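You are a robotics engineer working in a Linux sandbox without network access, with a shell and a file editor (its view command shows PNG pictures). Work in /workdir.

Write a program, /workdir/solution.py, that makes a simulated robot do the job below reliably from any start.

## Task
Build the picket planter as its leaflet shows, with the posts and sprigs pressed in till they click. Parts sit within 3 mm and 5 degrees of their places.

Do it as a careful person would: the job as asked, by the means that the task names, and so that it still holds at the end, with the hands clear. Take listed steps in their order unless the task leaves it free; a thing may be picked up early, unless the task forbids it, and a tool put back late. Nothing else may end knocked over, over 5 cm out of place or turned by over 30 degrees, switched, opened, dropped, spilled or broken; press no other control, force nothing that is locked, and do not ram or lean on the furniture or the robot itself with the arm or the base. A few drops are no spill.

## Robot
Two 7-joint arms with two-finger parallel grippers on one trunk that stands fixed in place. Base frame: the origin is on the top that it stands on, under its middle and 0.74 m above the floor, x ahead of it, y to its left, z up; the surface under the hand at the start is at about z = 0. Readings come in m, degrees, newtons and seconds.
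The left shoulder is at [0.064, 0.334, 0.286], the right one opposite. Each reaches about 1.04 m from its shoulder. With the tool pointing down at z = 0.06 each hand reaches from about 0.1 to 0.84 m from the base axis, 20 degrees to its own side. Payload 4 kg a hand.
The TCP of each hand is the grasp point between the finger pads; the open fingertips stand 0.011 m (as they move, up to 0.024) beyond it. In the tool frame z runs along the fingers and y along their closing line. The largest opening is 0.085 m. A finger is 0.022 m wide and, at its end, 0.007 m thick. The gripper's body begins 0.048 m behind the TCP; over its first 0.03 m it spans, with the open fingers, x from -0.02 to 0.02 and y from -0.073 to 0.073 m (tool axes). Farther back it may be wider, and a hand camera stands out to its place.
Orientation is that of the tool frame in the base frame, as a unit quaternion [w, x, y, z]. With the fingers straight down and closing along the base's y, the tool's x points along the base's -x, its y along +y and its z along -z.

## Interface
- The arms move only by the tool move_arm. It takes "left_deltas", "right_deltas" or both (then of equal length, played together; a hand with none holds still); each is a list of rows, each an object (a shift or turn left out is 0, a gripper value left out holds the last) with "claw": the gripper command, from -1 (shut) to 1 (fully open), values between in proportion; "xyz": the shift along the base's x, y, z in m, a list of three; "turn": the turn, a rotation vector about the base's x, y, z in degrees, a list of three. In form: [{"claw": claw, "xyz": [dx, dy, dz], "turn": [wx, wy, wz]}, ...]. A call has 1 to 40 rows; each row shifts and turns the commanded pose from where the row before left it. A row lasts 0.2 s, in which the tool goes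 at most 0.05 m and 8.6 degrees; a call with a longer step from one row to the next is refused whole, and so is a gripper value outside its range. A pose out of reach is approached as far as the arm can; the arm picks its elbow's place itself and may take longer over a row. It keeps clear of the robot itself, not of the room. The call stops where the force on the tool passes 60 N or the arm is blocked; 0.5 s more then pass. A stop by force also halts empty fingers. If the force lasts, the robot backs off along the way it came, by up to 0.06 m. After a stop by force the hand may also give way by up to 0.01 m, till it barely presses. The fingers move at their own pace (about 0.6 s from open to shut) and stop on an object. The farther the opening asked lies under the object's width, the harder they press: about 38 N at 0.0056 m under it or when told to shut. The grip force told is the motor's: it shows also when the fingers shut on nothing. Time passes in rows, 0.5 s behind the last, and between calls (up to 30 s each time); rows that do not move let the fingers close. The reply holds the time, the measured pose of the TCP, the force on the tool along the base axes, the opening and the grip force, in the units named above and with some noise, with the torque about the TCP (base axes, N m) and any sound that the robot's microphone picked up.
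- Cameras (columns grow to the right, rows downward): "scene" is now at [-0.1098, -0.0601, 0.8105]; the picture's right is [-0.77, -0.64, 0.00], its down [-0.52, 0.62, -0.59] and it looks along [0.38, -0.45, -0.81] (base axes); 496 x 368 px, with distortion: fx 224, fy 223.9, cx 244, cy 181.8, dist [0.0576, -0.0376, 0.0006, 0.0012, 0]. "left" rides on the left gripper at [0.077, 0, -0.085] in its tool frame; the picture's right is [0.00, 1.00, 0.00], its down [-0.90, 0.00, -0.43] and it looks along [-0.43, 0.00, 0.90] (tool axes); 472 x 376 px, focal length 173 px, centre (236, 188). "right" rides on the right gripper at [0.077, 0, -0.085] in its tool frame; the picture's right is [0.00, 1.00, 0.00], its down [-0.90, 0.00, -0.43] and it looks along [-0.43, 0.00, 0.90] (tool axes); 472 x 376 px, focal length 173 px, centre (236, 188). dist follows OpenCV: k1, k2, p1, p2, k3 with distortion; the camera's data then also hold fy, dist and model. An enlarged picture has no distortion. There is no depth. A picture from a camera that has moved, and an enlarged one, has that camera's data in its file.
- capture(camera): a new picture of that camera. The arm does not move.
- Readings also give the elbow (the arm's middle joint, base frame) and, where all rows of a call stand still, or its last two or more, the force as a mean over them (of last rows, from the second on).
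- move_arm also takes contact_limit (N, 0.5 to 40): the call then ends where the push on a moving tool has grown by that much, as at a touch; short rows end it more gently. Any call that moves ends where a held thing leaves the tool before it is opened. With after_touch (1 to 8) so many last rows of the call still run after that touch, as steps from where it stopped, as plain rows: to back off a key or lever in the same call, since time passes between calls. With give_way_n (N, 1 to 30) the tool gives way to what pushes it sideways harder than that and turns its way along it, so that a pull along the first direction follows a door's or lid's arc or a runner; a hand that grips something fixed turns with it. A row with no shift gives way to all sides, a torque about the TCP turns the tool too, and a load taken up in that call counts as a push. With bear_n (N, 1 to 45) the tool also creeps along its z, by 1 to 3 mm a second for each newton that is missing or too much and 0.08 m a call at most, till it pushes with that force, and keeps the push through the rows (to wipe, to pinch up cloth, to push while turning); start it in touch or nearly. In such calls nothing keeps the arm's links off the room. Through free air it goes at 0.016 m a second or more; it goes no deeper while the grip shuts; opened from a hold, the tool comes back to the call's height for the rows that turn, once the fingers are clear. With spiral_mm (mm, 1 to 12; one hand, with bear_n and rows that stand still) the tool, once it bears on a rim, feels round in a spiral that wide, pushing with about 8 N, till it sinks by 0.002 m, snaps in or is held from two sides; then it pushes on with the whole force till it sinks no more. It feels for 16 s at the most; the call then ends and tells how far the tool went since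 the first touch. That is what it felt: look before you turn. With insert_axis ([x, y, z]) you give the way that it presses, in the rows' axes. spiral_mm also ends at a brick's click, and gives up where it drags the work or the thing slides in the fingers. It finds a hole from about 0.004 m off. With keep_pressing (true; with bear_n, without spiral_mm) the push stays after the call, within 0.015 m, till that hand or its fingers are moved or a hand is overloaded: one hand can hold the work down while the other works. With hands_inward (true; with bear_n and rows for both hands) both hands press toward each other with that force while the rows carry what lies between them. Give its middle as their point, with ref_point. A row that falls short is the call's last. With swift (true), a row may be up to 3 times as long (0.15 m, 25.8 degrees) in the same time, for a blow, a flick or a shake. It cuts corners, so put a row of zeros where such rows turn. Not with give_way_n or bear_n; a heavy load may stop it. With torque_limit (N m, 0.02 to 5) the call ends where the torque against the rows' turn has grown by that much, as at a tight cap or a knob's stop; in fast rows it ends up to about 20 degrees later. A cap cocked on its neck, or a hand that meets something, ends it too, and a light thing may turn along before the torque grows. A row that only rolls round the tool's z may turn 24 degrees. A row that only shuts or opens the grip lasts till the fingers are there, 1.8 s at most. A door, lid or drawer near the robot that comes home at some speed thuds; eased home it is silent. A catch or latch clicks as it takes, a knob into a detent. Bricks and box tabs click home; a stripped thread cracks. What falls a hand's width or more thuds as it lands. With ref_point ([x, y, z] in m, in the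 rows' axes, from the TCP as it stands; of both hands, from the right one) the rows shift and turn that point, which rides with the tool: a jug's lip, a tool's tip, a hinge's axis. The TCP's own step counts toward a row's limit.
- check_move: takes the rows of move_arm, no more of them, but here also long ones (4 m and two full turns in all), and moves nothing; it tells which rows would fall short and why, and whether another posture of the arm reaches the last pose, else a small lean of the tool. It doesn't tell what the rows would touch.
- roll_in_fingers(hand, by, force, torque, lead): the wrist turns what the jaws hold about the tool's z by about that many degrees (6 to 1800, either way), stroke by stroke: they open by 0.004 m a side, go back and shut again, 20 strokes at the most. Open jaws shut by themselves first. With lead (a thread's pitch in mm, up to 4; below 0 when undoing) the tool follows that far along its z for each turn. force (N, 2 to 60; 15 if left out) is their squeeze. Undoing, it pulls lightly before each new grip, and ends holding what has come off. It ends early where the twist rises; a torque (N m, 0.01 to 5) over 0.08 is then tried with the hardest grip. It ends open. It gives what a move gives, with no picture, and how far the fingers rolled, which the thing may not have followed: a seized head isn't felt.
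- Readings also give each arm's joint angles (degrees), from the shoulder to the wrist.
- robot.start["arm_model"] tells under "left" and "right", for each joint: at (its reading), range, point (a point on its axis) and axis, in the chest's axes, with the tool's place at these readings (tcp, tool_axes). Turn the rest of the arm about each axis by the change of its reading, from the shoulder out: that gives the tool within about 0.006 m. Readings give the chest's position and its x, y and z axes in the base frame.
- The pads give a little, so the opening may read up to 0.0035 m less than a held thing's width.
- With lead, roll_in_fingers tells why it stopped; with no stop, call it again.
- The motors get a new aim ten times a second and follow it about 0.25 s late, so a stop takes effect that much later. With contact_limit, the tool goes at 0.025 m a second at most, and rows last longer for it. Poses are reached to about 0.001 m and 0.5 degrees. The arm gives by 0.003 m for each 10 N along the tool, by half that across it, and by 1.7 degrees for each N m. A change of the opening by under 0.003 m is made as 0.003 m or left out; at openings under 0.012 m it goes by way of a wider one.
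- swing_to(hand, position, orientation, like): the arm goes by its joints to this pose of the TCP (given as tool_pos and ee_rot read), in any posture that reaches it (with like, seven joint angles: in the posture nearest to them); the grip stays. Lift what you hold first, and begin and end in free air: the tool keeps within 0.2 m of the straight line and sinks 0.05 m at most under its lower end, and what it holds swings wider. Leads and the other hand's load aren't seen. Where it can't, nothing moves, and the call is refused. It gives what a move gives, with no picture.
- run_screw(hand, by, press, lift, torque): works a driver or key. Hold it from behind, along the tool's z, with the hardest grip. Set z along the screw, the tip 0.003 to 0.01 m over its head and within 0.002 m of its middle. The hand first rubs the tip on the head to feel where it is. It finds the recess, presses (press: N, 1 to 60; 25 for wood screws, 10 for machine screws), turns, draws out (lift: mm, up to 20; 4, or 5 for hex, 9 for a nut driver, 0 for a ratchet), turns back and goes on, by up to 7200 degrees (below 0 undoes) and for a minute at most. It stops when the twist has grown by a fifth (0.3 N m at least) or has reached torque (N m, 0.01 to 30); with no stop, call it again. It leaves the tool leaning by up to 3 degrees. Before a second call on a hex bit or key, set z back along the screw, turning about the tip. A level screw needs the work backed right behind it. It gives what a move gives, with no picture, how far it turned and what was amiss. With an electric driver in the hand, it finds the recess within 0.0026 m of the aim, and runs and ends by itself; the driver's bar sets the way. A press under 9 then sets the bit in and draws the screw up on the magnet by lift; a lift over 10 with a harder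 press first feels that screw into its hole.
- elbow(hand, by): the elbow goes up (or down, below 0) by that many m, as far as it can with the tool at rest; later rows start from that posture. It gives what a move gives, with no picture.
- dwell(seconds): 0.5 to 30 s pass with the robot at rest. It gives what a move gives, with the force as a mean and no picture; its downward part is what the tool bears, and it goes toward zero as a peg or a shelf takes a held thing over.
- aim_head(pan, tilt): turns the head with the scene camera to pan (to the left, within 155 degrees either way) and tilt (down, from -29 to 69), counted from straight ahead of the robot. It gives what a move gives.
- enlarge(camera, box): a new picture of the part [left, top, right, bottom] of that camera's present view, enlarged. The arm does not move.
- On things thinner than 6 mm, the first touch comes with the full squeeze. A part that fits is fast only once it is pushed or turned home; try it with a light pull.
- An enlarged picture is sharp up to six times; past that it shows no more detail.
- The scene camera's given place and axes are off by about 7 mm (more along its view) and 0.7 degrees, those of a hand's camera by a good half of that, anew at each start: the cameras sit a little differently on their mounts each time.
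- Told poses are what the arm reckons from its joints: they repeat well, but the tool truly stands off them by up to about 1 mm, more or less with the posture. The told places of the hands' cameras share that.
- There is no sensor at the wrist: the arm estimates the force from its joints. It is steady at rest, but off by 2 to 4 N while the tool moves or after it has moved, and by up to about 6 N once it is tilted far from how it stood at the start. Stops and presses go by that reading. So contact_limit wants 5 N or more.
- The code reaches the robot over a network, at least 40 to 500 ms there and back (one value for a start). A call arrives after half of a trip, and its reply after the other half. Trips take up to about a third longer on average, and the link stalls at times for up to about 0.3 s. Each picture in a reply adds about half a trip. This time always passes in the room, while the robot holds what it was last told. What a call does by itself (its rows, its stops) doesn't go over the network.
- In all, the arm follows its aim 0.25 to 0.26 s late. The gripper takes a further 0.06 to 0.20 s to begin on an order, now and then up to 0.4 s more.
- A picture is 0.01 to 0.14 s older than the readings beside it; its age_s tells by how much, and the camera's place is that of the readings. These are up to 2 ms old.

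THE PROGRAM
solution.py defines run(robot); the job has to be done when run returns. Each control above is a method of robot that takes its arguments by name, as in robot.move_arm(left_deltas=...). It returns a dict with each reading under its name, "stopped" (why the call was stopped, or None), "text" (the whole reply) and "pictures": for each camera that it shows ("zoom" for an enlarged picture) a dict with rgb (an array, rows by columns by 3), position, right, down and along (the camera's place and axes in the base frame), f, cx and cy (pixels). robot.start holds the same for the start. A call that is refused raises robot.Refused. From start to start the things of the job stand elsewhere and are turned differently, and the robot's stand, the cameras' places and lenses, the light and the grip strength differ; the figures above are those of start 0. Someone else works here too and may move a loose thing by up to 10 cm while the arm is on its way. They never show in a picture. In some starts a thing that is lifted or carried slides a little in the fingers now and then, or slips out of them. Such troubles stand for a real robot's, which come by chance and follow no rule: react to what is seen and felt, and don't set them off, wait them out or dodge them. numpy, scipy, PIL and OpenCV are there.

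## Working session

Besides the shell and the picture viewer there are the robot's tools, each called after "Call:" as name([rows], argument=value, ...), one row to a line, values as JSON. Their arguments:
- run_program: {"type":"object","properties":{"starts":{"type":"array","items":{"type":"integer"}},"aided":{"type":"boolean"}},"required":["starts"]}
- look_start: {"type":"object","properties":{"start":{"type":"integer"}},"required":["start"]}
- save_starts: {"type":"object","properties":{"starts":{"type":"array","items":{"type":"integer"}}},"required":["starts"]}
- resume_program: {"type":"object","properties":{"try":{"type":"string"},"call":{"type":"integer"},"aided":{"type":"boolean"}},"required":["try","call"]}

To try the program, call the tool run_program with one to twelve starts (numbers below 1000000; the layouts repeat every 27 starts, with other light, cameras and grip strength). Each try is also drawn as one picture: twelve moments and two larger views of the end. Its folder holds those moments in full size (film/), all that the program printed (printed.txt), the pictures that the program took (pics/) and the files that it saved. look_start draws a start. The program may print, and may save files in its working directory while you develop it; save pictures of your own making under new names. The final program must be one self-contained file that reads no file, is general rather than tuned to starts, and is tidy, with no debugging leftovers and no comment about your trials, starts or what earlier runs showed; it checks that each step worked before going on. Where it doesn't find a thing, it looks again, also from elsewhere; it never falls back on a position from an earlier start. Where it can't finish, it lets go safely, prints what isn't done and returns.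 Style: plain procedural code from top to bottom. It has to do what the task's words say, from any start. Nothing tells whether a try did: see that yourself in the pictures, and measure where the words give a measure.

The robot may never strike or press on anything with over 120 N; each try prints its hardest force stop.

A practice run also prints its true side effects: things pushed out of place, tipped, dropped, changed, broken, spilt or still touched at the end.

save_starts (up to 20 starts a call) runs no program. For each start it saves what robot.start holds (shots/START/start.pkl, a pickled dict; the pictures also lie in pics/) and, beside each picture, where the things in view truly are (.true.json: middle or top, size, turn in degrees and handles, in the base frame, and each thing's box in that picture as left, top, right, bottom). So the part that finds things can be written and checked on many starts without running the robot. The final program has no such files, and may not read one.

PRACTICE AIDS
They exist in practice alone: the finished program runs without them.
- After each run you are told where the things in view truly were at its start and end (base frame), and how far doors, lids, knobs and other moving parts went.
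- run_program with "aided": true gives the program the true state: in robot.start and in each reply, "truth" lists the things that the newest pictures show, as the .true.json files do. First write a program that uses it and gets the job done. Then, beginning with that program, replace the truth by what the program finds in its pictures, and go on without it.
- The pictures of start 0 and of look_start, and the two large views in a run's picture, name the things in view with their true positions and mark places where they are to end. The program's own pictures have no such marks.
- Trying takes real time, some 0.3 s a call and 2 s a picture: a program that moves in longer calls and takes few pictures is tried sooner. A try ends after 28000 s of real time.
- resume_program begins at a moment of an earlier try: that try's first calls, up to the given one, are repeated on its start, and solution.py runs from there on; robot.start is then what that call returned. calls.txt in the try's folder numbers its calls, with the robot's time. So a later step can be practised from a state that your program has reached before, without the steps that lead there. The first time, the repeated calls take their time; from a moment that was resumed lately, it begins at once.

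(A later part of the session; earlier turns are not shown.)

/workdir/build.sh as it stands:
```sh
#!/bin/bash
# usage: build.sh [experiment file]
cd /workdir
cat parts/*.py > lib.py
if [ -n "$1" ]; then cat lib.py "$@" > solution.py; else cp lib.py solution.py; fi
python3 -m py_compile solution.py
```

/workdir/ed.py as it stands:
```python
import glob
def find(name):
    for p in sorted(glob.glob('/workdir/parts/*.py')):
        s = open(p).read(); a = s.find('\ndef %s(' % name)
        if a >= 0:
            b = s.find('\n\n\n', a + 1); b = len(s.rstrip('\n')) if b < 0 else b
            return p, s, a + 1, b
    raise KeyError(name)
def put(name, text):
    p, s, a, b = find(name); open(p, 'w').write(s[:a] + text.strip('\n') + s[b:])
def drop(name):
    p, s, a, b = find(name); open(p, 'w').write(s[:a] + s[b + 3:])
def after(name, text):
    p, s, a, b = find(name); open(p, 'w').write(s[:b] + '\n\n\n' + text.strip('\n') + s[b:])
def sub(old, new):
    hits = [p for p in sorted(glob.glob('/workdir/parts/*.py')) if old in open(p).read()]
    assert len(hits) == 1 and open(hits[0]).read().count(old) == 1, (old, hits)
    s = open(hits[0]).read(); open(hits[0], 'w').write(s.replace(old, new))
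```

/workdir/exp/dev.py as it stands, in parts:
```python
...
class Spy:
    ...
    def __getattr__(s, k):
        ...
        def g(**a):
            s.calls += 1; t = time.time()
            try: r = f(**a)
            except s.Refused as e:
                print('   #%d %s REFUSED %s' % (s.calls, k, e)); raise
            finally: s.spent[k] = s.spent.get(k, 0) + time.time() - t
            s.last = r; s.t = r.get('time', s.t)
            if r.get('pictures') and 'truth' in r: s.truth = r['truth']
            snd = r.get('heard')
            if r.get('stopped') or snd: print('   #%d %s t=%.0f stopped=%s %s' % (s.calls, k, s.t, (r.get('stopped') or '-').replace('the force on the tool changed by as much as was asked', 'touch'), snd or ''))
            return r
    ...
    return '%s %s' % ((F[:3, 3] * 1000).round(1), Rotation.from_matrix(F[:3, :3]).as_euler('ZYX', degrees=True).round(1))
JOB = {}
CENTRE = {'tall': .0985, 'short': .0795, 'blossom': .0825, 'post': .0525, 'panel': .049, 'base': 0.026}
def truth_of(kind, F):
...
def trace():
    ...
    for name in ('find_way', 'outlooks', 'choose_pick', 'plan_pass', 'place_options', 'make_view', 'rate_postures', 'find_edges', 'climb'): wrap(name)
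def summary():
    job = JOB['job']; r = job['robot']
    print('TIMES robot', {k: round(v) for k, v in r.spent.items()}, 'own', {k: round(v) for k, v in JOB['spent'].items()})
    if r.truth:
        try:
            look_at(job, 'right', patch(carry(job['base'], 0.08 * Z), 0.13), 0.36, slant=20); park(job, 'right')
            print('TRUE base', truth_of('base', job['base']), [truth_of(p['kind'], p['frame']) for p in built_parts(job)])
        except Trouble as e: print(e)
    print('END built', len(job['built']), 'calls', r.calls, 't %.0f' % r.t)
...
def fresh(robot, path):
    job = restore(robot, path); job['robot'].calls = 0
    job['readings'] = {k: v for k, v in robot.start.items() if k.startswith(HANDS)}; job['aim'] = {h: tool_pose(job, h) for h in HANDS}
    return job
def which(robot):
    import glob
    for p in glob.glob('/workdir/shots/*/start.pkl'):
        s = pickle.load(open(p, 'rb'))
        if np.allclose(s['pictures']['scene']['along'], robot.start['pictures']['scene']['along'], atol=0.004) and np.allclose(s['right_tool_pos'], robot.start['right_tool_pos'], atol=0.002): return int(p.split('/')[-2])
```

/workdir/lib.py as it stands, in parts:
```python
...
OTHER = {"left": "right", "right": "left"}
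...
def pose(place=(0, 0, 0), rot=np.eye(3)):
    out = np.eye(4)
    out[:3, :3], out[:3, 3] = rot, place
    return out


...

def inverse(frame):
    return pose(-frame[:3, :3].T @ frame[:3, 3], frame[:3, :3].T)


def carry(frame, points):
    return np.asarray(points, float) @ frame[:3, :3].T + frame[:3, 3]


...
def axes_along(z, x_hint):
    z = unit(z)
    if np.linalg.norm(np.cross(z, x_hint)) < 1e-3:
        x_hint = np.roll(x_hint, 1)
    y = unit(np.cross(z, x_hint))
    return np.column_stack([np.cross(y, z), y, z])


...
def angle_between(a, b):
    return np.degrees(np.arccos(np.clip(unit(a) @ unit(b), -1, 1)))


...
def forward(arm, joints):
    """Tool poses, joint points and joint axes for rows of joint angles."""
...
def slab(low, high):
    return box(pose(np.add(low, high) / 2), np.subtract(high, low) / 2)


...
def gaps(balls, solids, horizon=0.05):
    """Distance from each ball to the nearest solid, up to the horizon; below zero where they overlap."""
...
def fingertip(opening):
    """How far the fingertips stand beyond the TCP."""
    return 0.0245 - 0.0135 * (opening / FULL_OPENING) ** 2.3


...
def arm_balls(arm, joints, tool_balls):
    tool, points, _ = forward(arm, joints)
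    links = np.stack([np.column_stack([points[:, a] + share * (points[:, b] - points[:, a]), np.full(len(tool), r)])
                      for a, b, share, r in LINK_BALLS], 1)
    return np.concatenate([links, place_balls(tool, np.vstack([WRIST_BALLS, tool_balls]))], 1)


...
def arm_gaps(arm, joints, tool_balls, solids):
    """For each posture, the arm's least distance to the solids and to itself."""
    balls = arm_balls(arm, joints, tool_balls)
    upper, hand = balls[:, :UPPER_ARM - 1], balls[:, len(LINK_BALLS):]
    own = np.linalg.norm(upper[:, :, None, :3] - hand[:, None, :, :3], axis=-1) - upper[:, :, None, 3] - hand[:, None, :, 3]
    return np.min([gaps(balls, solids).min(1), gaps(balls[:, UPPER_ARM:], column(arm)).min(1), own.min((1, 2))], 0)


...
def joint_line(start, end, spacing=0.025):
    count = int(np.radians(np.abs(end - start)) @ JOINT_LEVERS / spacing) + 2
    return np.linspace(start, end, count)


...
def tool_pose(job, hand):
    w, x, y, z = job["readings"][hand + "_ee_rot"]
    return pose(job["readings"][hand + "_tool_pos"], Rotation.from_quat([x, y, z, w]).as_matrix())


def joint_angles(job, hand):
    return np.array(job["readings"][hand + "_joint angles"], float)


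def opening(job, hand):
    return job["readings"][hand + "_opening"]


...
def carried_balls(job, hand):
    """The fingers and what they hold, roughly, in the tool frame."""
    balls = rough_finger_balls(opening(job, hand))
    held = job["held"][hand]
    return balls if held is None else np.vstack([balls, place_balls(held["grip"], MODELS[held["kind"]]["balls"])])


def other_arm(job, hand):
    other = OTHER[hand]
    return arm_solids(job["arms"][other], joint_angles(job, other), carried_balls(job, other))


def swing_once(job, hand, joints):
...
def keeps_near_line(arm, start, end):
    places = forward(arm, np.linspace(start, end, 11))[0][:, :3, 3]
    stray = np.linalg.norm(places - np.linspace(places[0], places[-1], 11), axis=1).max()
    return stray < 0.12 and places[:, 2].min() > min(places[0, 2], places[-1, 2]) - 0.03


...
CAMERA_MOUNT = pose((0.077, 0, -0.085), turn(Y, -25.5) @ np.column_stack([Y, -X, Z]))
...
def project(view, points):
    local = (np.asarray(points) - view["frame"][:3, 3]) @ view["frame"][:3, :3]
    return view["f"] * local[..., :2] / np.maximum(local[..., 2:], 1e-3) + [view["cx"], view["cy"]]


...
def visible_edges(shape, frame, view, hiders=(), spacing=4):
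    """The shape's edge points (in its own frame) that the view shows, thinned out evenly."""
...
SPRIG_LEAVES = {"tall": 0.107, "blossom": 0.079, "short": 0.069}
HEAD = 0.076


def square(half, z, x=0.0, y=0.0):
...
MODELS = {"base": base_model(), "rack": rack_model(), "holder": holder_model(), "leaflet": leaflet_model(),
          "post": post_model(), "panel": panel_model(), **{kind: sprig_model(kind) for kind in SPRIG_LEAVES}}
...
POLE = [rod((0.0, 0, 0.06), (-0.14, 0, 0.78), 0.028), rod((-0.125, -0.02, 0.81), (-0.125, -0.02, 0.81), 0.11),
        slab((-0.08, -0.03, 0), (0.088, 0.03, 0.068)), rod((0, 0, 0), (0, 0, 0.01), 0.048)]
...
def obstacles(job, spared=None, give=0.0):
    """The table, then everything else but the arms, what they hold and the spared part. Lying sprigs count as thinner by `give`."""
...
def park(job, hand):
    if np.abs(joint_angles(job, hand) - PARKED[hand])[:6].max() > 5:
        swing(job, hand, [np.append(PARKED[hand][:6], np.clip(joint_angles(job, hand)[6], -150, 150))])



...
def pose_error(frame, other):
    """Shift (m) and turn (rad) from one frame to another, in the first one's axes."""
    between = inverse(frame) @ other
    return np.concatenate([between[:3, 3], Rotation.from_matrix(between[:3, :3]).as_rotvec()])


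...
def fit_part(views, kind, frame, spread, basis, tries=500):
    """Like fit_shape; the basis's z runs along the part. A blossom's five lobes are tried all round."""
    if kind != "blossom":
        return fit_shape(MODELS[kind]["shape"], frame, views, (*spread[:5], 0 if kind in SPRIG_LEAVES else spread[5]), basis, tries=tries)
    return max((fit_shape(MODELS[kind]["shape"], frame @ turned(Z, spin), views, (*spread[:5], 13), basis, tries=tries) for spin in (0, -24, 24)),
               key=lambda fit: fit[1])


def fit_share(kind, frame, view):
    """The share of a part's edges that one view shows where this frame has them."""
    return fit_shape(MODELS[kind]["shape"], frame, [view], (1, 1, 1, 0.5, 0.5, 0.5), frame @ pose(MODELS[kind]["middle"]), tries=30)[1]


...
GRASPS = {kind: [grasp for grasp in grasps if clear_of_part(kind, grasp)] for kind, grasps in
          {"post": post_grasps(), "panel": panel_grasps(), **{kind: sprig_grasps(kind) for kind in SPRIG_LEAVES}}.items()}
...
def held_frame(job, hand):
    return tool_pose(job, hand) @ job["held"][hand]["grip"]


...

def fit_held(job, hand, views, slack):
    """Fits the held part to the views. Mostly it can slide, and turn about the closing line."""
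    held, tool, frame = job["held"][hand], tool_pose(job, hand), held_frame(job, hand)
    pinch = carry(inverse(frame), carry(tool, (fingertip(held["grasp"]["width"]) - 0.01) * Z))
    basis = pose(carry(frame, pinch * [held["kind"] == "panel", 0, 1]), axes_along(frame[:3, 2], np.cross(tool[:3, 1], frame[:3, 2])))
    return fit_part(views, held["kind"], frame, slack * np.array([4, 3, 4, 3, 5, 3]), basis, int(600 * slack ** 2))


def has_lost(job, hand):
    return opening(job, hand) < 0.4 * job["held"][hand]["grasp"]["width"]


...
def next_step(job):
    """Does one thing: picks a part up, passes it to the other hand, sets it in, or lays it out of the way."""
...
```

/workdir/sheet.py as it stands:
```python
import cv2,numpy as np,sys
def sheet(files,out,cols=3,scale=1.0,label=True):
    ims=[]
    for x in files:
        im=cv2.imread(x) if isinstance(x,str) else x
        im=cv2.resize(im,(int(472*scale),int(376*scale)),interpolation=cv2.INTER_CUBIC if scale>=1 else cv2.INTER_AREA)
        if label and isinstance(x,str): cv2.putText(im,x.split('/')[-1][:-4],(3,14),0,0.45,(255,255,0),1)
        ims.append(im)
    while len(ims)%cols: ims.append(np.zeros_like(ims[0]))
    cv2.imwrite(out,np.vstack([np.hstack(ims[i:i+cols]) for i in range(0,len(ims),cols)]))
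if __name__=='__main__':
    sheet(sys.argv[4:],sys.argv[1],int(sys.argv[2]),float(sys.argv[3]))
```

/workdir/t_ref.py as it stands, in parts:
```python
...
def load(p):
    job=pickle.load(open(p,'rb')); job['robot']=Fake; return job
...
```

```bash
cd /workdir && cat show.py; grep -n -A12 'SET #283' runs/024_start13/printed.txt | cut -c1-400; grep -n -B3 -A22 'PICK #426' runs/024_start13/printed.txt | cut -c1-200; grep -n -A12 'PICK #401' runs/024_start2/printed.txt | cut -c1-200;  sed -n 283,296p runs/024_start13/calls.txt | cut -c1-400
```

```text
import sys,pickle,cv2,numpy as np
from sheet import sheet
d=sys.argv[1]; ims=[]
for n in sys.argv[4:]:
    v=pickle.load(open(f'{d}/{n}.pkl','rb')); im=(255*(v['rgb'][:,:,::-1]/255.)**0.8).astype('u1'); cv2.putText(im,n,(3,14),0,0.5,(255,255,0),1); ims.append(im)
sheet(ims,'v/a.png',int(sys.argv[2]),float(sys.argv[3]))
105:SET #283 t=582 real=762 6 Lt0/20
106-   #290 swing_to REFUSED it found no way there; nothing moved
107-   #291 swing_to REFUSED it found no way there; nothing moved
108-   #292 swing_to t=607 stopped=stopped (right hand): the arm was blocked (upper arm on something outside); the commanded pose is now the measured one 
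109-Trouble: the right arm was stopped on its way: stopped (right hand): the arm was blocked (upper arm on something outside); the commanded pose is now the measured one.
110-RECOVER #292 t=607 real=796 left [0.245, -0.0659, 0.2012] op 0.0080 gf 39 F [2.4, -0.5, -0.3] M [0.12, 0.31, 0.18] right [0.1353, -0.3826, 0.5015] op 0.0251 gf 0 F [0.3, -0.6, 1.5] M [0.33, -0.11, 0.01]
111-STOCK #308 t=636 real=851 base [171.9 -67.2   0. ] [91.3  0.   0. ] rack [349.8 131.4   0. ] [1.8 0.  0. ] holder [ 314.9 -258.9    0. ] [0.1 0.  0. ] edge -0.433 missing []
112-      short [ 292.  -390.9   28.9] [-158.8   87.5  178.5]
113-      short [ 434.3 -146.8   26.8] [-135.9   89.4 -167.2]
114-      short [ 308.7 -206.6   32.5] [-149.6   86.1  173.6]
115-      tall [543.   -9.7   3. ] [-177.8   82.    -1.7]
116-      short [ 404.9 -413.2   27. ] [36.7 86.2  2.3]
117-      blossom [ 310.3 -416.4   22.7] [ 81.5  65.8 -96. ]
168-   creep [0.4 0.3 0.1] [0.1  0.02 0.02]
169-   #420 move_arm t=948 stopped=stopped in row 18 (left hand): touch; the commanded pose now lies on the row's line, as far along as the tool got 
170-   #423 move_arm t=951 stopped=- snap
171:PICK #426 t=954 real=1353 blossom Ll105/26 cost 2.2 give 0.000 [  25.2 -182.3    5. ] [-68.9  67.4 -68.8]
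172-  refit #430 blossom [  27.9 -178.7    7.1] [-74.2  66.6 -71.1] True 0.34 err [ 2.6 -0.   0.7] tilt 80/83
173-  refit #435 blossom [  27.4 -181.1    2.6] [-68.3  64.4 -66.7] True 0.34 err [ 1.7  0.6 -0.4] tilt 80/80
174-  one view 0.38
175-PASS #440 t=987 real=1388 Rt0/43
176-Trouble: the blossom is not as it was in the fingers.
177-RECOVER #453 t=1014 real=1429 left [0.4539, -0.039, 0.2742] op 0.0046 gf 35 F [1.8, -0.4, 0.9] M [0.2, 0.0, -0.04] right [0.4016, -0.1689, 0.4238] op 0.0429 gf 0 F [0.0, -2.3, 1.7] M [0.05, -0.15,
178-STOCK #467 t=1041 real=1486 base [172.  -67.4   0. ] [91.3  0.   0. ] rack [349.6 131.5   0. ] [1.8 0.  0. ] holder [ 314.6 -259.     0. ] [0.2 0.  0. ] edge -0.433 missing []
179-      short [ 434.4 -147.    28. ] [-156.3   88.3  172.3]
180-      short [ 291.9 -390.5   28.4] [-153.    87.  -175.2]
181-      short [ 308.8 -206.3   32.4] [-148.6   85.7  174.7]
182-      short [ 405.5 -414.8   22.3] [44.5 77.6  7. ]
183-      blossom [ 310.8 -420.1    8.8] [-107.7   65.2   76.2]
184-PASS #467 t=1041 real=1487 Rt0/43
185-Trouble: the blossom is not as it was in the fingers.
186-RECOVER #475 t=1078 real=1537 left [0.4305, 0.0503, 0.2535] op 0.0046 gf 35 F [1.4, -0.6, 0.4] M [0.18, 0.17, 0.01] right [0.4084, -0.0978, 0.3941] op 0.0429 gf 0 F [-0.6, -1.8, 0.7] M [0.12, -0.3
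187-STOCK #490 t=1114 real=1607 base [172.1 -68.2   0. ] [91.2  0.   0. ] rack [349.3 130.8   0. ] [1.8 0.  0. ] holder [ 314.5 -259.5    0. ] [0.1 0.  0. ] edge -0.433 missing []
188-      short [ 308.2 -206.9   31.4] [-161.    86.6  162.1]
189-      blossom [ 310.  -421.5    4.1] [-123.5   64.1   60.3]
190-      short [ 405.1 -413.6   24.9] [27.3 88.5 -6.4]
191-      short [ 434.3 -147.1   27.6] [-146.8   88.6 -178.3]
192-      short [ 294.5 -385.6   54. ] [-159.    75.9 -180. ]
193-PASS #490 t=1114 real=1608 Rt0/43
168:PICK #401 t=758 real=1030 blossom Rt-84/43 cost 2.2 give 0.000 [ 358.1 -499.8    5.2] [85.4 64.6 68.8]
169-  refit #405 blossom [ 357.6 -500.     4.7] [88.3 59.9 70.9] True 0.46 err [ 1.2 -0.   0.2] tilt 82/81
170-  refit #409 blossom [ 355.9 -498.6    8.1] [89.5 59.6 72.8] True 0.45 err [-0.2  0.9  2.4] tilt 82/81
171-  one view 0.51
172-PASS #414 t=791 real=1066 Ll-90/26
173-  grip #421 [ 3.2 -1.5  0.2] [ 0.  -0.4 -0. ] share 0.51 op 0.0215 err [-0.6  2.2  0.9] tilt 86/87
174-PASS #426 t=813 real=1100 Rt0/43
175-Trouble: the blossom is not as it was in the fingers.
176-RECOVER #436 t=840 real=1144 left [0.3062, -0.1416, 0.2197] op 0.0049 gf 24 F [-1.9, 0.4, 0.9] M [0.17, -0.08, 0.32] right [0.3398, -0.3115, 0.3319] op 0.0429 gf 0 F [0.4, 0.0, 0.5] M [0.09, 0.01,
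177-   #437 swing_to REFUSED it found no way there; nothing moved
178-   #440 swing_to REFUSED it found no way there; nothing moved
179-STOCK #455 t=870 real=1209 base [ 228.4 -509.7    0. ] [93.3  0.   0. ] rack [ 312.7 -303.9    0. ] [-6.2  0.   0. ] holder [ 315.9 -708.6    0. ] [-0.1  0.   0. ] edge -0.883 missing []
180-      short [ 235.5 -763.5   49.5] [ -5.9  88.7 -36.9]
283 582.4 s move_arm
284 594.0 s swing_to
285 596.0 s swing_to
286 599.2 s swing_to
287 600.8 s swing_to
288 603.0 s swing_to
289 603.9 s swing_to
290 606.6 s swing_to
291 609.4 s swing_to
292 612.5 s swing_to
293 614.4 s swing_to
294 617.2 s swing_to
295 619.5 s swing_to
296 619.6 s enlarge
```

```bash
cd /workdir && ls runs/024_start13/v43*.pkl runs/024_start13/v45*.pkl runs/024_start13/v47*; ls runs/024_start2/v4[0-3]*.pkl; ls runs/024_start13 | grep -v pkl
```

```text
runs/024_start13/v430.pkl
runs/024_start13/v435.pkl
runs/024_start13/v452.pkl
runs/024_start13/v453.pkl
runs/024_start13/v456.pkl
runs/024_start13/v458.pkl
runs/024_start13/v474.pkl
runs/024_start13/v475.pkl
runs/024_start13/v478.pkl
runs/024_start2/v405.pkl
runs/024_start2/v409.pkl
runs/024_start2/v420.pkl
runs/024_start2/v421.pkl
runs/024_start2/v435.pkl
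runs/024_start2/v436.pkl
calls.txt
film
film.png
pics
printed.txt
solution.py
```

```bash
cd /workdir && cat > ovl.py <<'EOF'
from lib import *
import pickle
from sheet import sheet
np.set_printoptions(precision=3,suppress=True,linewidth=200)
def L(p): return pickle.load(open(p,'rb'))
def draw(v,items=(),scale=1):
    im=(255*(v['rgb'][:,:,::-1]/255.)**0.8).astype('u1').copy()
    im=cv2.resize(im,None,fx=scale,fy=scale,interpolation=cv2.INTER_CUBIC)
    for shape,F,col in items:
        e=visible_edges(shape,F,v,spacing=3)
        for p in project(v,carry(F,e[:,:3])): cv2.circle(im,tuple(int(x) for x in (p+.5)*scale),0 if scale<1.5 else 1,col,-1)
    return im
def tool_of(job,v): return v['told']@inverse(CAMERA_MOUNT)
EOF
cat > /tmp/t1.py <<'EOF'
import sys; sys.path.insert(0,'/workdir')
from ovl import *
ims=[]
for d,j,ns in (('runs/024_start13',440,(452,453)),('runs/024_start13',467,(474,475)),('runs/024_start2',426,(435,436))):
    job=L(f'{d}/job_{j}.pkl'); vs=[L(f'{d}/v{n}.pkl') for n in ns]; h=job['held']['left']
    F=tool_of(job,vs[0])@h['grip']
    print([ (t['name'],t['centre'],t['tilt']) for t in vs[1]['truth'] if 'blossom' in t['name']], carry(F,[0,0,.0825]), angle_between(F[:3,2],Z))
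    ims+=[draw(v,[(MODELS['blossom']['shape'],F,(0,0,255))]) for v in vs]
sheet(ims,'v/a.png',2,1.0)
EOF
python3 /tmp/t1.py
```

```text
[('blossom sprig', [0.445, -0.068, 0.29], 38), ('blossom sprig', [0.23, -0.413, 0.018], 82)] [ 0.445 -0.07   0.29 ] 39.01146547450132
[('blossom sprig', [0.425, 0.019, 0.267], 42), ('blossom sprig', [0.23, -0.413, 0.018], 82)] [0.425 0.018 0.267] 42.24735453847902
[('blossom sprig', [0.313, -0.179, 0.225], 51), ('blossom sprig', [0.225, -0.457, 0.113], 0)] [ 0.313 -0.177  0.226] 52.413007528169516
```

View /workdir/v/a.png

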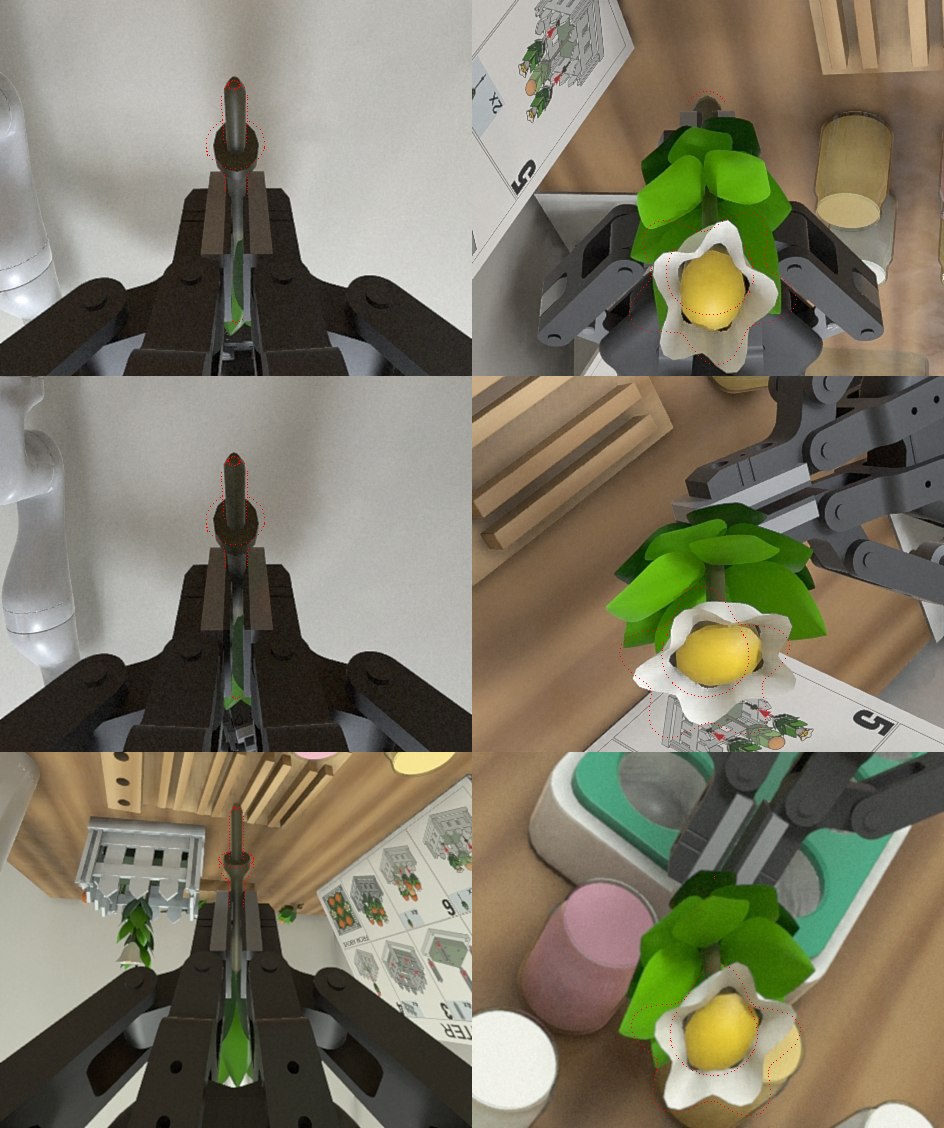

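```bash
cd /workdir && cat > /tmp/t1.py <<'EOF'
import sys; sys.path.insert(0,'/workdir')
from ovl import *
ims=[]
for d,j,ns,kind in (('runs/024_start13',440,(452,453),'blossom'),('runs/024_start2',426,(435,436),'blossom'),('runs/024_start0',316,(321,322),'tall')):
    job=L(f'{d}/job_{j}.pkl'); vs=[L(f'{d}/v{n}.pkl') for n in ns]; h=job['held']['left']
    T=tool_of(job,vs[0]); F=T@h['grip']
    q=Rotation.from_matrix(T[:3,:3]).as_quat(); job['readings']['left_tool_pos']=T[:3,3]; job['readings']['left_ee_rot']=[q[3],*q[:3]]
    G,sh=fit_held(job,'left',vs,1)
    print(sh,[fit_share(kind,G,v) for v in vs],[len(visible_edges(MODELS[kind]['shape'],G,v)) for v in vs],pose_error(F,G)*[1e3,1e3,1e3,57,57,57], carry(G,[0,0,.0825]), h['grip'][:3,3])
    ims+=[draw(v,[(MODELS[kind]['shape'],G,(0,0,255))],1.5) for v in vs]
sheet(ims,'v/a.png',2,1.0)
EOF
python3 /tmp/t1.py
```

```text
0.3068181818181818 [np.float64(0.3870967741935484), np.float64(0.25748502994011974)] [96, 166] [-0.271  0.836  1.523  1.867 -0.803  7.007] [ 0.444 -0.069  0.292] [ 0.051 -0.    -0.011]
0.28735632183908044 [np.float64(0.2857142857142857), np.float64(0.29239766081871343)] [86, 168] [-0.16  -1.384 -0.524 -0.908 -0.051  5.284] [ 0.313 -0.176  0.226] [0.049 0.    0.017]
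0.34673366834170855 [np.float64(0.46078431372549017), np.float64(0.2549019607843137)] [103, 103] [-0.63   0.217  1.82   0.596  0.924  0.   ] [ 0.298 -0.245  0.182] [0.083 0.    0.038]
```

View /workdir/v/a.png

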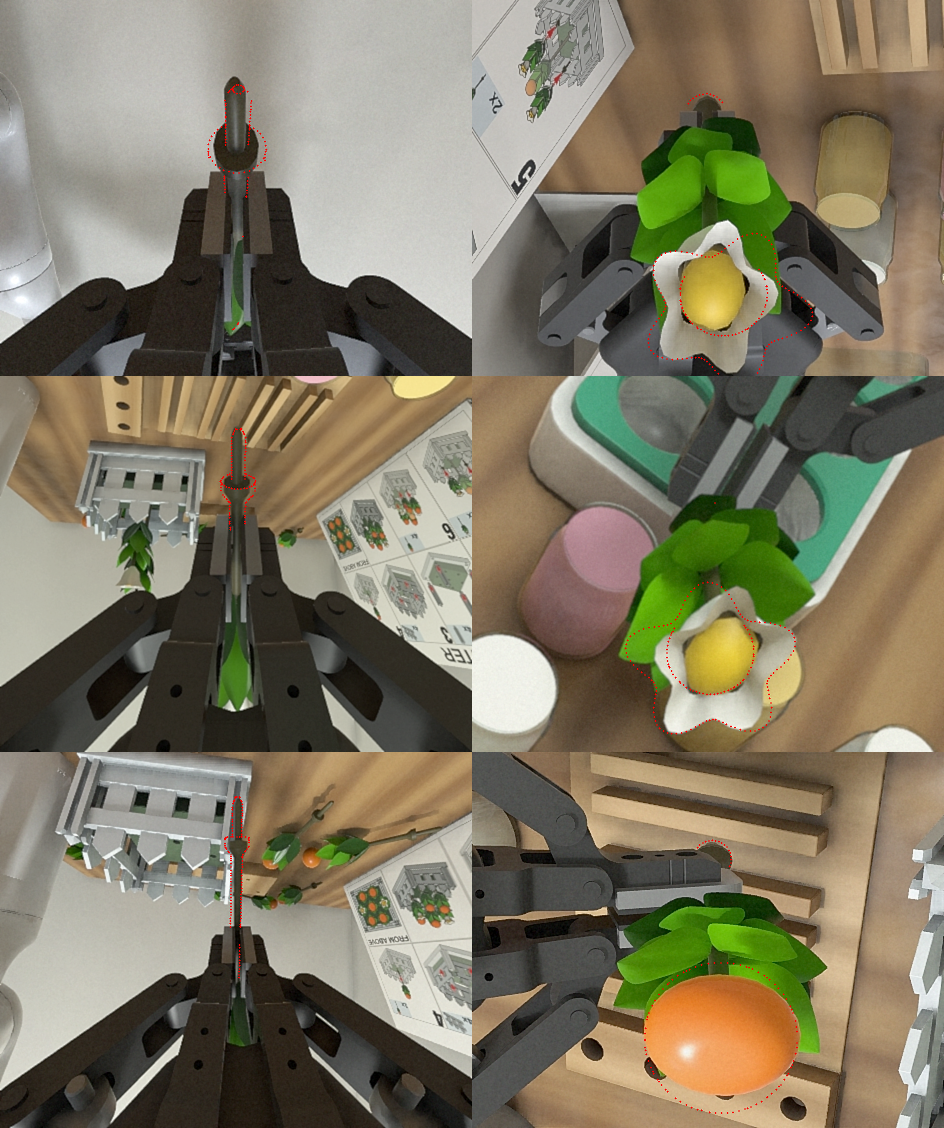

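```bash
cd /workdir && cat > /tmp/e1.py <<'EOF'
import sys; sys.path.insert(0,'/workdir')
from ed import *
put('inverse','''
def inverse(frame):
    return np.linalg.inv(frame)
''')
put('fit_held','''
def fit_held(job, hand, views, slack):
    """Fits the held part to the views. Mostly it can slide, and turn about the closing line. A sprig is a little squashed."""
    held, tool, frame = job["held"][hand], tool_pose(job, hand), held_frame(job, hand)
    pinch = carry(inverse(frame), carry(tool, (fingertip(held["grasp"]["width"]) - 0.01) * Z))
    basis = pose(carry(frame, pinch * [held["kind"] == "panel", 0, 1]), axes_along(frame[:3, 2], np.cross(tool[:3, 1], frame[:3, 2])))
    across, squash = basis[:3, 1] @ frame[:3, :3], (held["kind"] in SPRIG_LEAVES) * SPRIG_GIVE / (opening(job, hand) + SPRIG_GIVE)
    frame, share = fit_part(views, held["kind"], frame @ pose(rot=np.eye(3) - squash * np.outer(across, across)),
                            slack * np.array([4, 3, 4, 3, 5, 3]), basis, int(600 * slack ** 2))
    return pose(frame[:3, 3], axes_along(frame[:3, 2], frame[:3, 0])), share
''')
sub('HEAD = 0.076\n','HEAD = 0.076\nSPRIG_GIVE = 0.0013\n')
EOF
python3 /tmp/e1.py; ./build.sh exp/dev.py; cat > /tmp/t1.py <<'EOF'
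import sys; sys.path.insert(0,'/workdir')
from ovl import *
import lib
ims=[]
for d,j,ns,kind,op in (('runs/024_start13',440,(452,453),'blossom',.0046),('runs/024_start13',467,(474,475),'blossom',.0046),('runs/024_start2',426,(435,436),'blossom',.0049),('runs/024_start0',316,(321,322),'tall',.0044)):
    job=L(f'{d}/job_{j}.pkl'); vs=[L(f'{d}/v{n}.pkl') for n in ns]; h=job['held']['left']
    T=tool_of(job,vs[0]); F=T@h['grip']
    q=Rotation.from_matrix(T[:3,:3]).as_quat(); job['readings']['left_tool_pos']=T[:3,3]; job['readings']['left_ee_rot']=[q[3],*q[:3]]
    for give in (0.0007,0.001,0.0016,0.0013):
        lib.SPRIG_GIVE=give
        G,sh=fit_held(job,'left',vs,1); print('  ',give,round(sh,2),pose_error(F,G)*[1e3,1e3,1e3,57,57,57])
    a=T[:3,1]@G[:3,:3]; A=G@pose(rot=np.eye(3)-give/(op+give)*np.outer(a,a))
    ims+=[draw(v,[(MODELS[kind]['shape'],A,(0,0,255))],1.5) for v in vs]
sheet(ims,'v/a.png',4,1.0)
EOF
python3 /tmp/t1.py
```

```text
   0.0007 0.38 [ 0.711  0.717  0.399  1.21  -1.164 14.811]
   0.001 0.43 [-1.235 -0.477  0.504  0.201 -0.55  19.126]
   0.0016 0.62 [-1.38  -0.687  1.747  0.253 -0.21  20.203]
   0.0013 0.54 [-0.406 -0.057 -0.039  0.461 -0.904 19.875]
   0.0007 0.38 [ 0.262  0.227 -0.559  0.575 -0.997 24.67 ]
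   0.001 0.46 [ 0.103  0.239 -0.497  0.469 -1.037 24.284]
   0.0016 0.58 [-0.639 -0.234 -0.403  0.277 -0.752 25.061]
   0.0013 0.53 [-0.513 -0.187 -0.232  0.336 -0.787 24.222]
   0.0007 0.37 [-1.13  -1.515 -1.06  -0.642  0.73   6.926]
   0.001 0.44 [-0.572 -0.656 -0.86  -0.152  0.81   3.97 ]
   0.0016 0.59 [-1.787 -1.877  0.351 -0.746  1.251  7.172]
   0.0013 0.59 [-1.24  -1.343 -0.408 -0.511  0.982  5.948]
   0.0007 0.46 [0.404 0.461 1.3   0.068 0.563 0.01 ]
   0.001 0.54 [-0.594  0.659  1.972  0.245  0.963  0.014]
   0.0016 0.62 [-0.757  0.808  2.573  0.228  0.94   0.02 ]
   0.0013 0.66 [-0.761  0.815  2.382  0.38   0.998  0.017]
```

View /workdir/v/a.png

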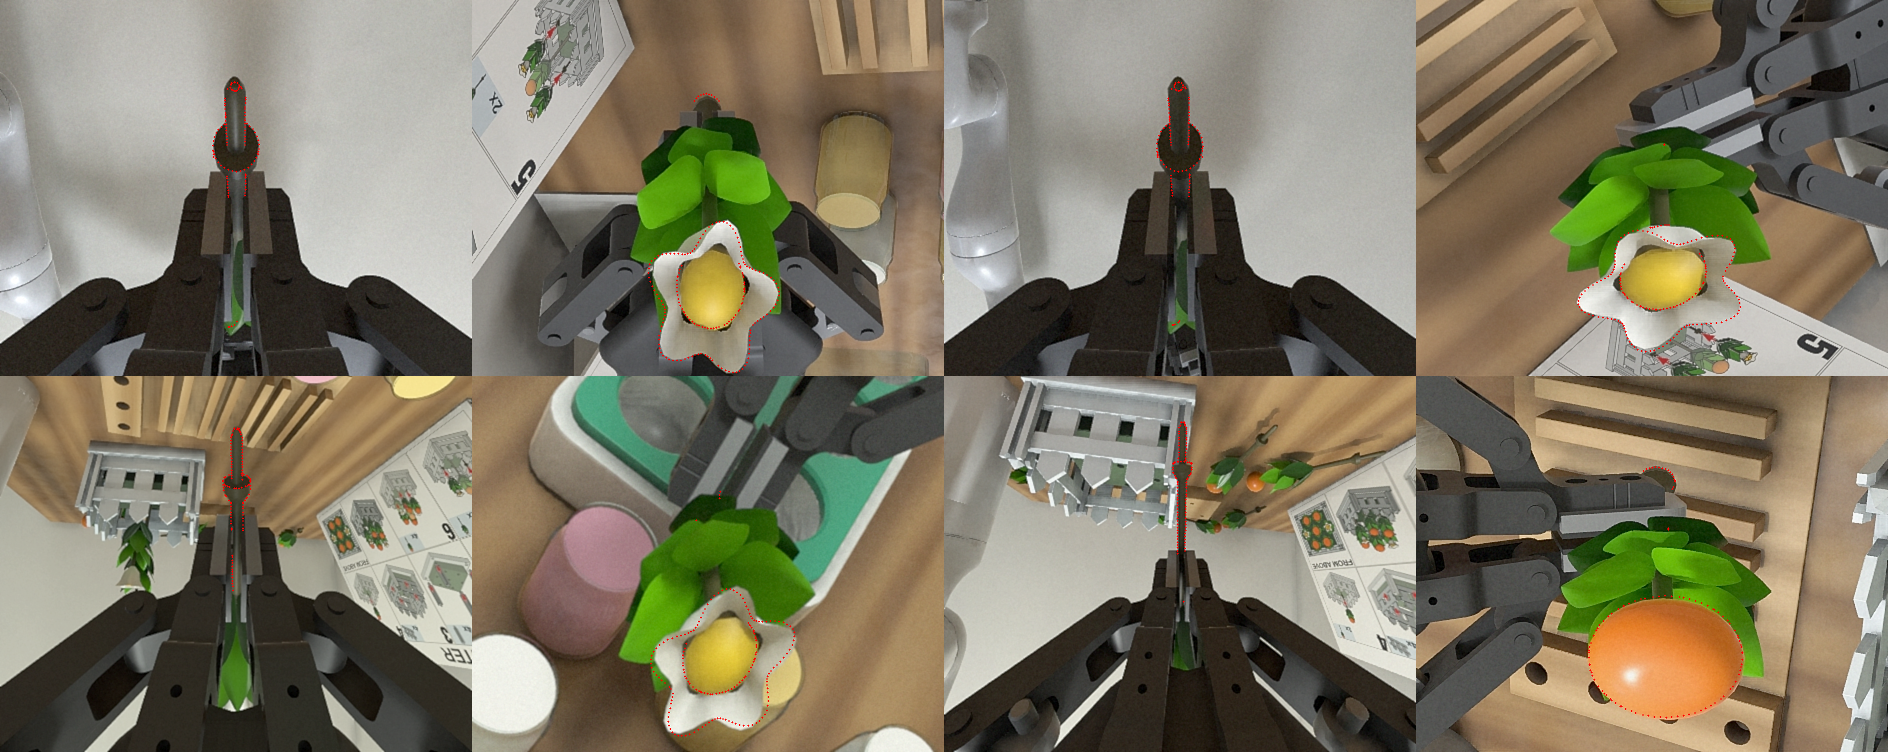

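```bash
cd /workdir && sed -i 's/SPRIG_GIVE = 0.0013/SPRIG_GIVE = 0.0014/' parts/46_shapes.py && ./build.sh exp/dev.py && cat > /tmp/t1.py <<'EOF'
import sys; sys.path.insert(0,'/workdir')
from ovl import *
job=L('runs/024_start13/job_292.pkl')
q=joint_angles(job,'right'); print(q, job['readings']['right_elbow'], job['edge'], joint_angles(job,'left'))
arm=job['arms']['right']
B=arm_balls(arm,q[None],carried_balls(job,'right'))[0]
S=obstacles(job)+other_arm(job,'right')
print(np.column_stack([B,gaps(B,S,0.2),gaps(B,other_arm(job,'right'),.3),gaps(B,POLE,.3)]))
print(arm['low'],arm['high'],forward(arm,q[None])[1])
EOF
python3 /tmp/t1.py; ls runs/024_start13/film
```

```text
[   4.   -58.5  -46.1  125.1   41.3   90.7 -112.5] [-0.3, -0.362, 0.5019] -0.43299999999999994 [  86.5   25.1   31.2   98.1  -14.7   61.  -141.9]
[[-0.019 -0.341  0.333  0.06   0.044  0.264  0.255]
 [-0.076 -0.346  0.368  0.06   0.039  0.3    0.258]
 [-0.134 -0.35   0.402  0.06   0.035  0.3    0.268]
 [-0.192 -0.354  0.437  0.06   0.031  0.3    0.285]
 [-0.246 -0.358  0.469  0.06   0.027  0.3    0.3  ]
 [-0.3   -0.362  0.502  0.072  0.011  0.3    0.3  ]
 [-0.254 -0.321  0.512  0.054  0.07   0.3    0.278]
 [-0.207 -0.28   0.523  0.054  0.111  0.3    0.221]
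 [-0.161 -0.239  0.534  0.054  0.152  0.3    0.166]
 [-0.115 -0.197  0.545  0.054  0.116  0.258  0.116]
 [-0.069 -0.156  0.555  0.062  0.068  0.188  0.068]
 [-0.033 -0.196  0.546  0.052  0.125  0.194  0.125]
 [-0.003 -0.229  0.538  0.044  0.172  0.193  0.173]
 [ 0.023 -0.258  0.531  0.043  0.144  0.19   0.211]
 [ 0.046 -0.284  0.525  0.043  0.118  0.191  0.243]
 [ 0.069 -0.309  0.519  0.043  0.093  0.196  0.275]
 [ 0.    -0.309  0.56   0.028  0.108  0.259  0.264]
 [ 0.035 -0.284  0.587  0.028  0.133  0.223  0.243]
 [ 0.047 -0.347  0.582  0.024  0.074  0.266  0.3  ]
 [ 0.08  -0.288  0.486  0.032  0.125  0.185  0.27 ]
 [ 0.151 -0.379  0.509  0.02   0.046  0.245  0.3  ]
 [ 0.138 -0.35   0.521  0.026  0.069  0.216  0.3  ]
 [ 0.121 -0.314  0.535  0.032  0.099  0.185  0.3  ]
 [ 0.128 -0.395  0.491  0.02   0.03   0.268  0.3  ]
 [ 0.099 -0.378  0.49   0.026  0.041  0.258  0.3  ]
 [ 0.064 -0.356  0.49   0.032  0.057  0.249  0.3  ]]
[-175. -126. -175.    2. -175. -117. -175.] [175. 126. 175. 145. 175. 117. 175.] [[[ 0.06  -0.33   0.158]
  [ 0.06  -0.335  0.286]
  [-0.118 -0.354  0.396]
  [-0.3   -0.362  0.502]
  [-0.147 -0.224  0.536]
  [-0.069 -0.156  0.555]
  [ 0.042 -0.279  0.526]]]
00_0s.png
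01_50s.png
02_122s.png
03_174s.png
04_252s.png
05_350s.png
06_485s.png
07_674s.png
08_944s.png
09_1133s.png
10_1339s.png
11_1487s.png
```

View /workdir/runs/024_start13/film.png

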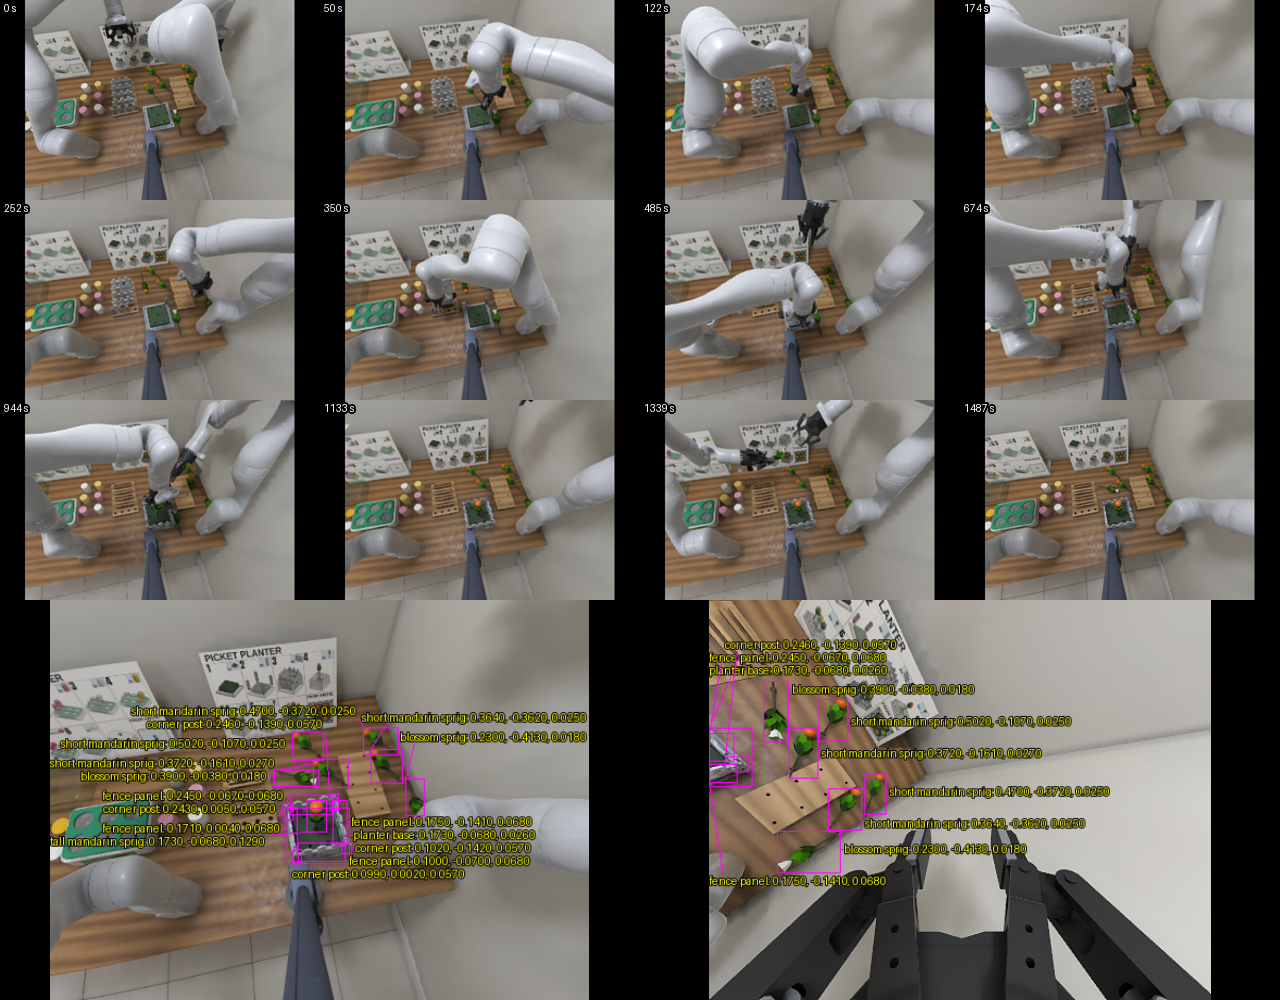

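```bash
cd /workdir && cat > fake.py <<'EOF'
from lib import *
import lib,pickle
class Fake:
    class Refused(Exception): pass
    def __init__(s,job,refuse=(),n=0,say=True): s.job=job; s.n=n; s.refuse=refuse; s.say=say
    def out(s,hand,q):
        T=forward(s.job['arms'][hand],q[None])[0][0]; x,y,z,w=Rotation.from_matrix(T[:3,:3]).as_quat()
        return {hand+'_tool_pos':T[:3,3],hand+'_ee_rot':[w,x,y,z],hand+'_joint angles':q,'stopped':None}
    def swing_to(s,hand,position,orientation,like):
        s.n+=1; job=s.job; q=np.array(like); arm=job['arms'][hand]; line=np.linspace(joint_angles(job,hand),q,20)
        if s.say: print(s.n,hand,q.round(0),'elbow',forward(arm,q[None])[1][0,3].round(3),'min gap %.3f'%arm_gaps(arm,line,carried_balls(job,hand),obstacles(job)+other_arm(job,hand)).min(), 'REFUSED'*(s.n in s.refuse))
        if s.n in s.refuse: raise s.Refused()
        return s.out(hand,q)
    def enlarge(s,**k): raise SystemExit
def load(path,**k):
    job=pickle.load(open(path,'rb')); job['robot']=Fake(job,n=int(path.split('_')[-1][:-4]),**k)
    for h in job['held'].values():
        if h: h['grasp'] = min(GRASPS[h['kind']], key=lambda g: np.abs(g['tool'] - h['grasp']['tool']).sum() + abs(g['open'] - h['grasp']['open']))
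    return job
EOF
cat > /tmp/t1.py <<'EOF'
import sys; sys.path.insert(0,'/workdir')
from fake import *
np.set_printoptions(suppress=True,linewidth=200)
job=load('runs/024_start13/job_283.pkl',refuse=(290,291))
print(joint_angles(job,'right'))
next_step(job)
EOF
python3 /tmp/t1.py
```

```text
[  -2.4  -27.8   -0.3   74.7   -1.6   85.3 -148.4]
284 left [  68.   34.   58.   95.  -30.   64. -134.] elbow [0.156 0.109 0.631] min gap 0.029 
285 left [  87.   25.   32.   98.  -15.   61. -142.] elbow [0.076 0.149 0.665] min gap 0.020 
286 right [  -3.  -28.  -23.   88.    0.   77. -140.] elbow [-0.14  -0.324  0.656] min gap 0.039 
287 right [  -3.  -32.  -32.   74.   39.   74. -144.] elbow [-0.166 -0.323  0.641] min gap 0.032 
288 right [  33.   40.  -37.   10.  -44.   27. -108.] elbow [ 0.288 -0.19   0.611] min gap 0.026 
289 right [  -3.   -6.  -98.   15.   34.   42. -123.] elbow [ 0.008 -0.34   0.704] min gap 0.031 
290 right [  -1.  -23. -136.   17.   50.   75. -117.] elbow [-0.111 -0.342  0.671] min gap 0.031 REFUSED
291 right [  -2.  -15. -117.   16.   42.   58. -120.] elbow [-0.053 -0.341  0.691] min gap 0.032 REFUSED
292 right [  -2.  -10. -107.   15.   38.   50. -122.] elbow [-0.022 -0.34   0.699] min gap 0.033 
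293 right [  -2.  -15. -117.   16.   42.   58. -120.] elbow [-0.053 -0.341  0.691] min gap 0.032 
294 right [  -1.  -23. -136.   17.   50.   75. -117.] elbow [-0.111 -0.342  0.671] min gap 0.031 
295 right [ -28.  -41. -167.   18.   -7.   79. -133.] elbow [-0.196 -0.217  0.601] min gap 0.030 
296 right [ -17.  -37. -163.   85.   12.   66. -119.] elbow [-0.19  -0.272  0.62 ] min gap 0.050 
297 right [ -14.  -40. -159.  110.   24.   64. -111.] elbow [-0.209 -0.281  0.606] min gap 0.050 
298 right [ -11.  -43. -156.  135.   36.   62. -104.] elbow [-0.227 -0.291  0.592] min gap 0.027 
```

```bash
cd /workdir && python3 - <<'EOF'
s=open('/workdir/exp/dev.py').read()
s=s.replace("""            try: r = f(**a)
            except s.Refused as e:
                print('   #%d %s REFUSED %s' % (s.calls, k, e)); raise
""","""            if k == 'swing_to':
                rd = JOB['job']['readings']; entry = dict(n=s.calls, hand=a['hand'], start=np.array(rd[a['hand'] + '_joint angles']), like=np.array(a['like']), other=np.array(rd[OTHER[a['hand']] + '_joint angles']), end=None); SWINGS.append(entry)
            try: r = f(**a)
            except s.Refused as e:
                print('   #%d %s REFUSED %s' % (s.calls, k, e), *([entry['start'].round(0), entry['like'].round(0)] if k == 'swing_to' else [])); raise
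""")
s=s.replace("""            s.last = r; s.t""","""            if k == 'swing_to':
                entry.update(end=np.array(r[a['hand'] + '_joint angles']), stopped=r.get('stopped'), dt=r['time'] - s.t, text=r['text'][:300])
                if np.abs(entry['end'] - entry['like']).max() > 12: print('   #%d OFF' % s.calls, a['hand'], entry['start'].round(0), entry['like'].round(0), entry['end'].round(0))
            s.last = r; s.t""")
s=s.replace("JOB = {}\n","JOB = {}; SWINGS = []\n")
s=s.replace("def summary():\n","def summary():\n    pickle.dump(SWINGS, open('swings.pkl', 'wb'))\n")
open('/workdir/exp/dev.py','w').write(s)
EOF
cat > exp/e25.py <<'EOF'
def run(robot):
    trace(); n = which(robot)
    job = fresh(robot, '/workdir/runs/024_start%d/job_%d.pkl' % (n, {1: 31, 2: 30}[n])); rng = np.random.default_rng(n)
    hand = 'right' if n == 2 else 'left'; arm = job['arms'][hand]
    park(job, OTHER[hand]); park(job, hand)
    solids = obstacles(job) + other_arm(job, hand) + [slab((-1, -2, -1), (2, 2, 0.2))]
    while job['robot'].calls < 330:
        start = joint_angles(job, hand)
        goal = np.clip(start + rng.normal(0, rng.choice([8, 20, 40]), 7), arm['low'] + 4, arm['high'] - 4)
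        line = joint_line(start, goal); balls = carried_balls(job, hand)
        now = arm_gaps(arm, start[None], balls, solids[:-1])[0]
        if arm_gaps(arm, line, balls, solids[:-1]).min() < min(0.03, now - 0.002) or forward(arm, line)[0][:, 2, 3].min() < 0.25 or not keeps_near_line(arm, start, goal) or abs(goal[1]) > 80: continue
        try: swing_once(job, hand, goal)
        except (Trouble, robot.Refused): pass
    pickle.dump(SWINGS, open('swings.pkl', 'wb'))
EOF
./build.sh exp/dev.py exp/e25.py
```

```text
(no output)
```

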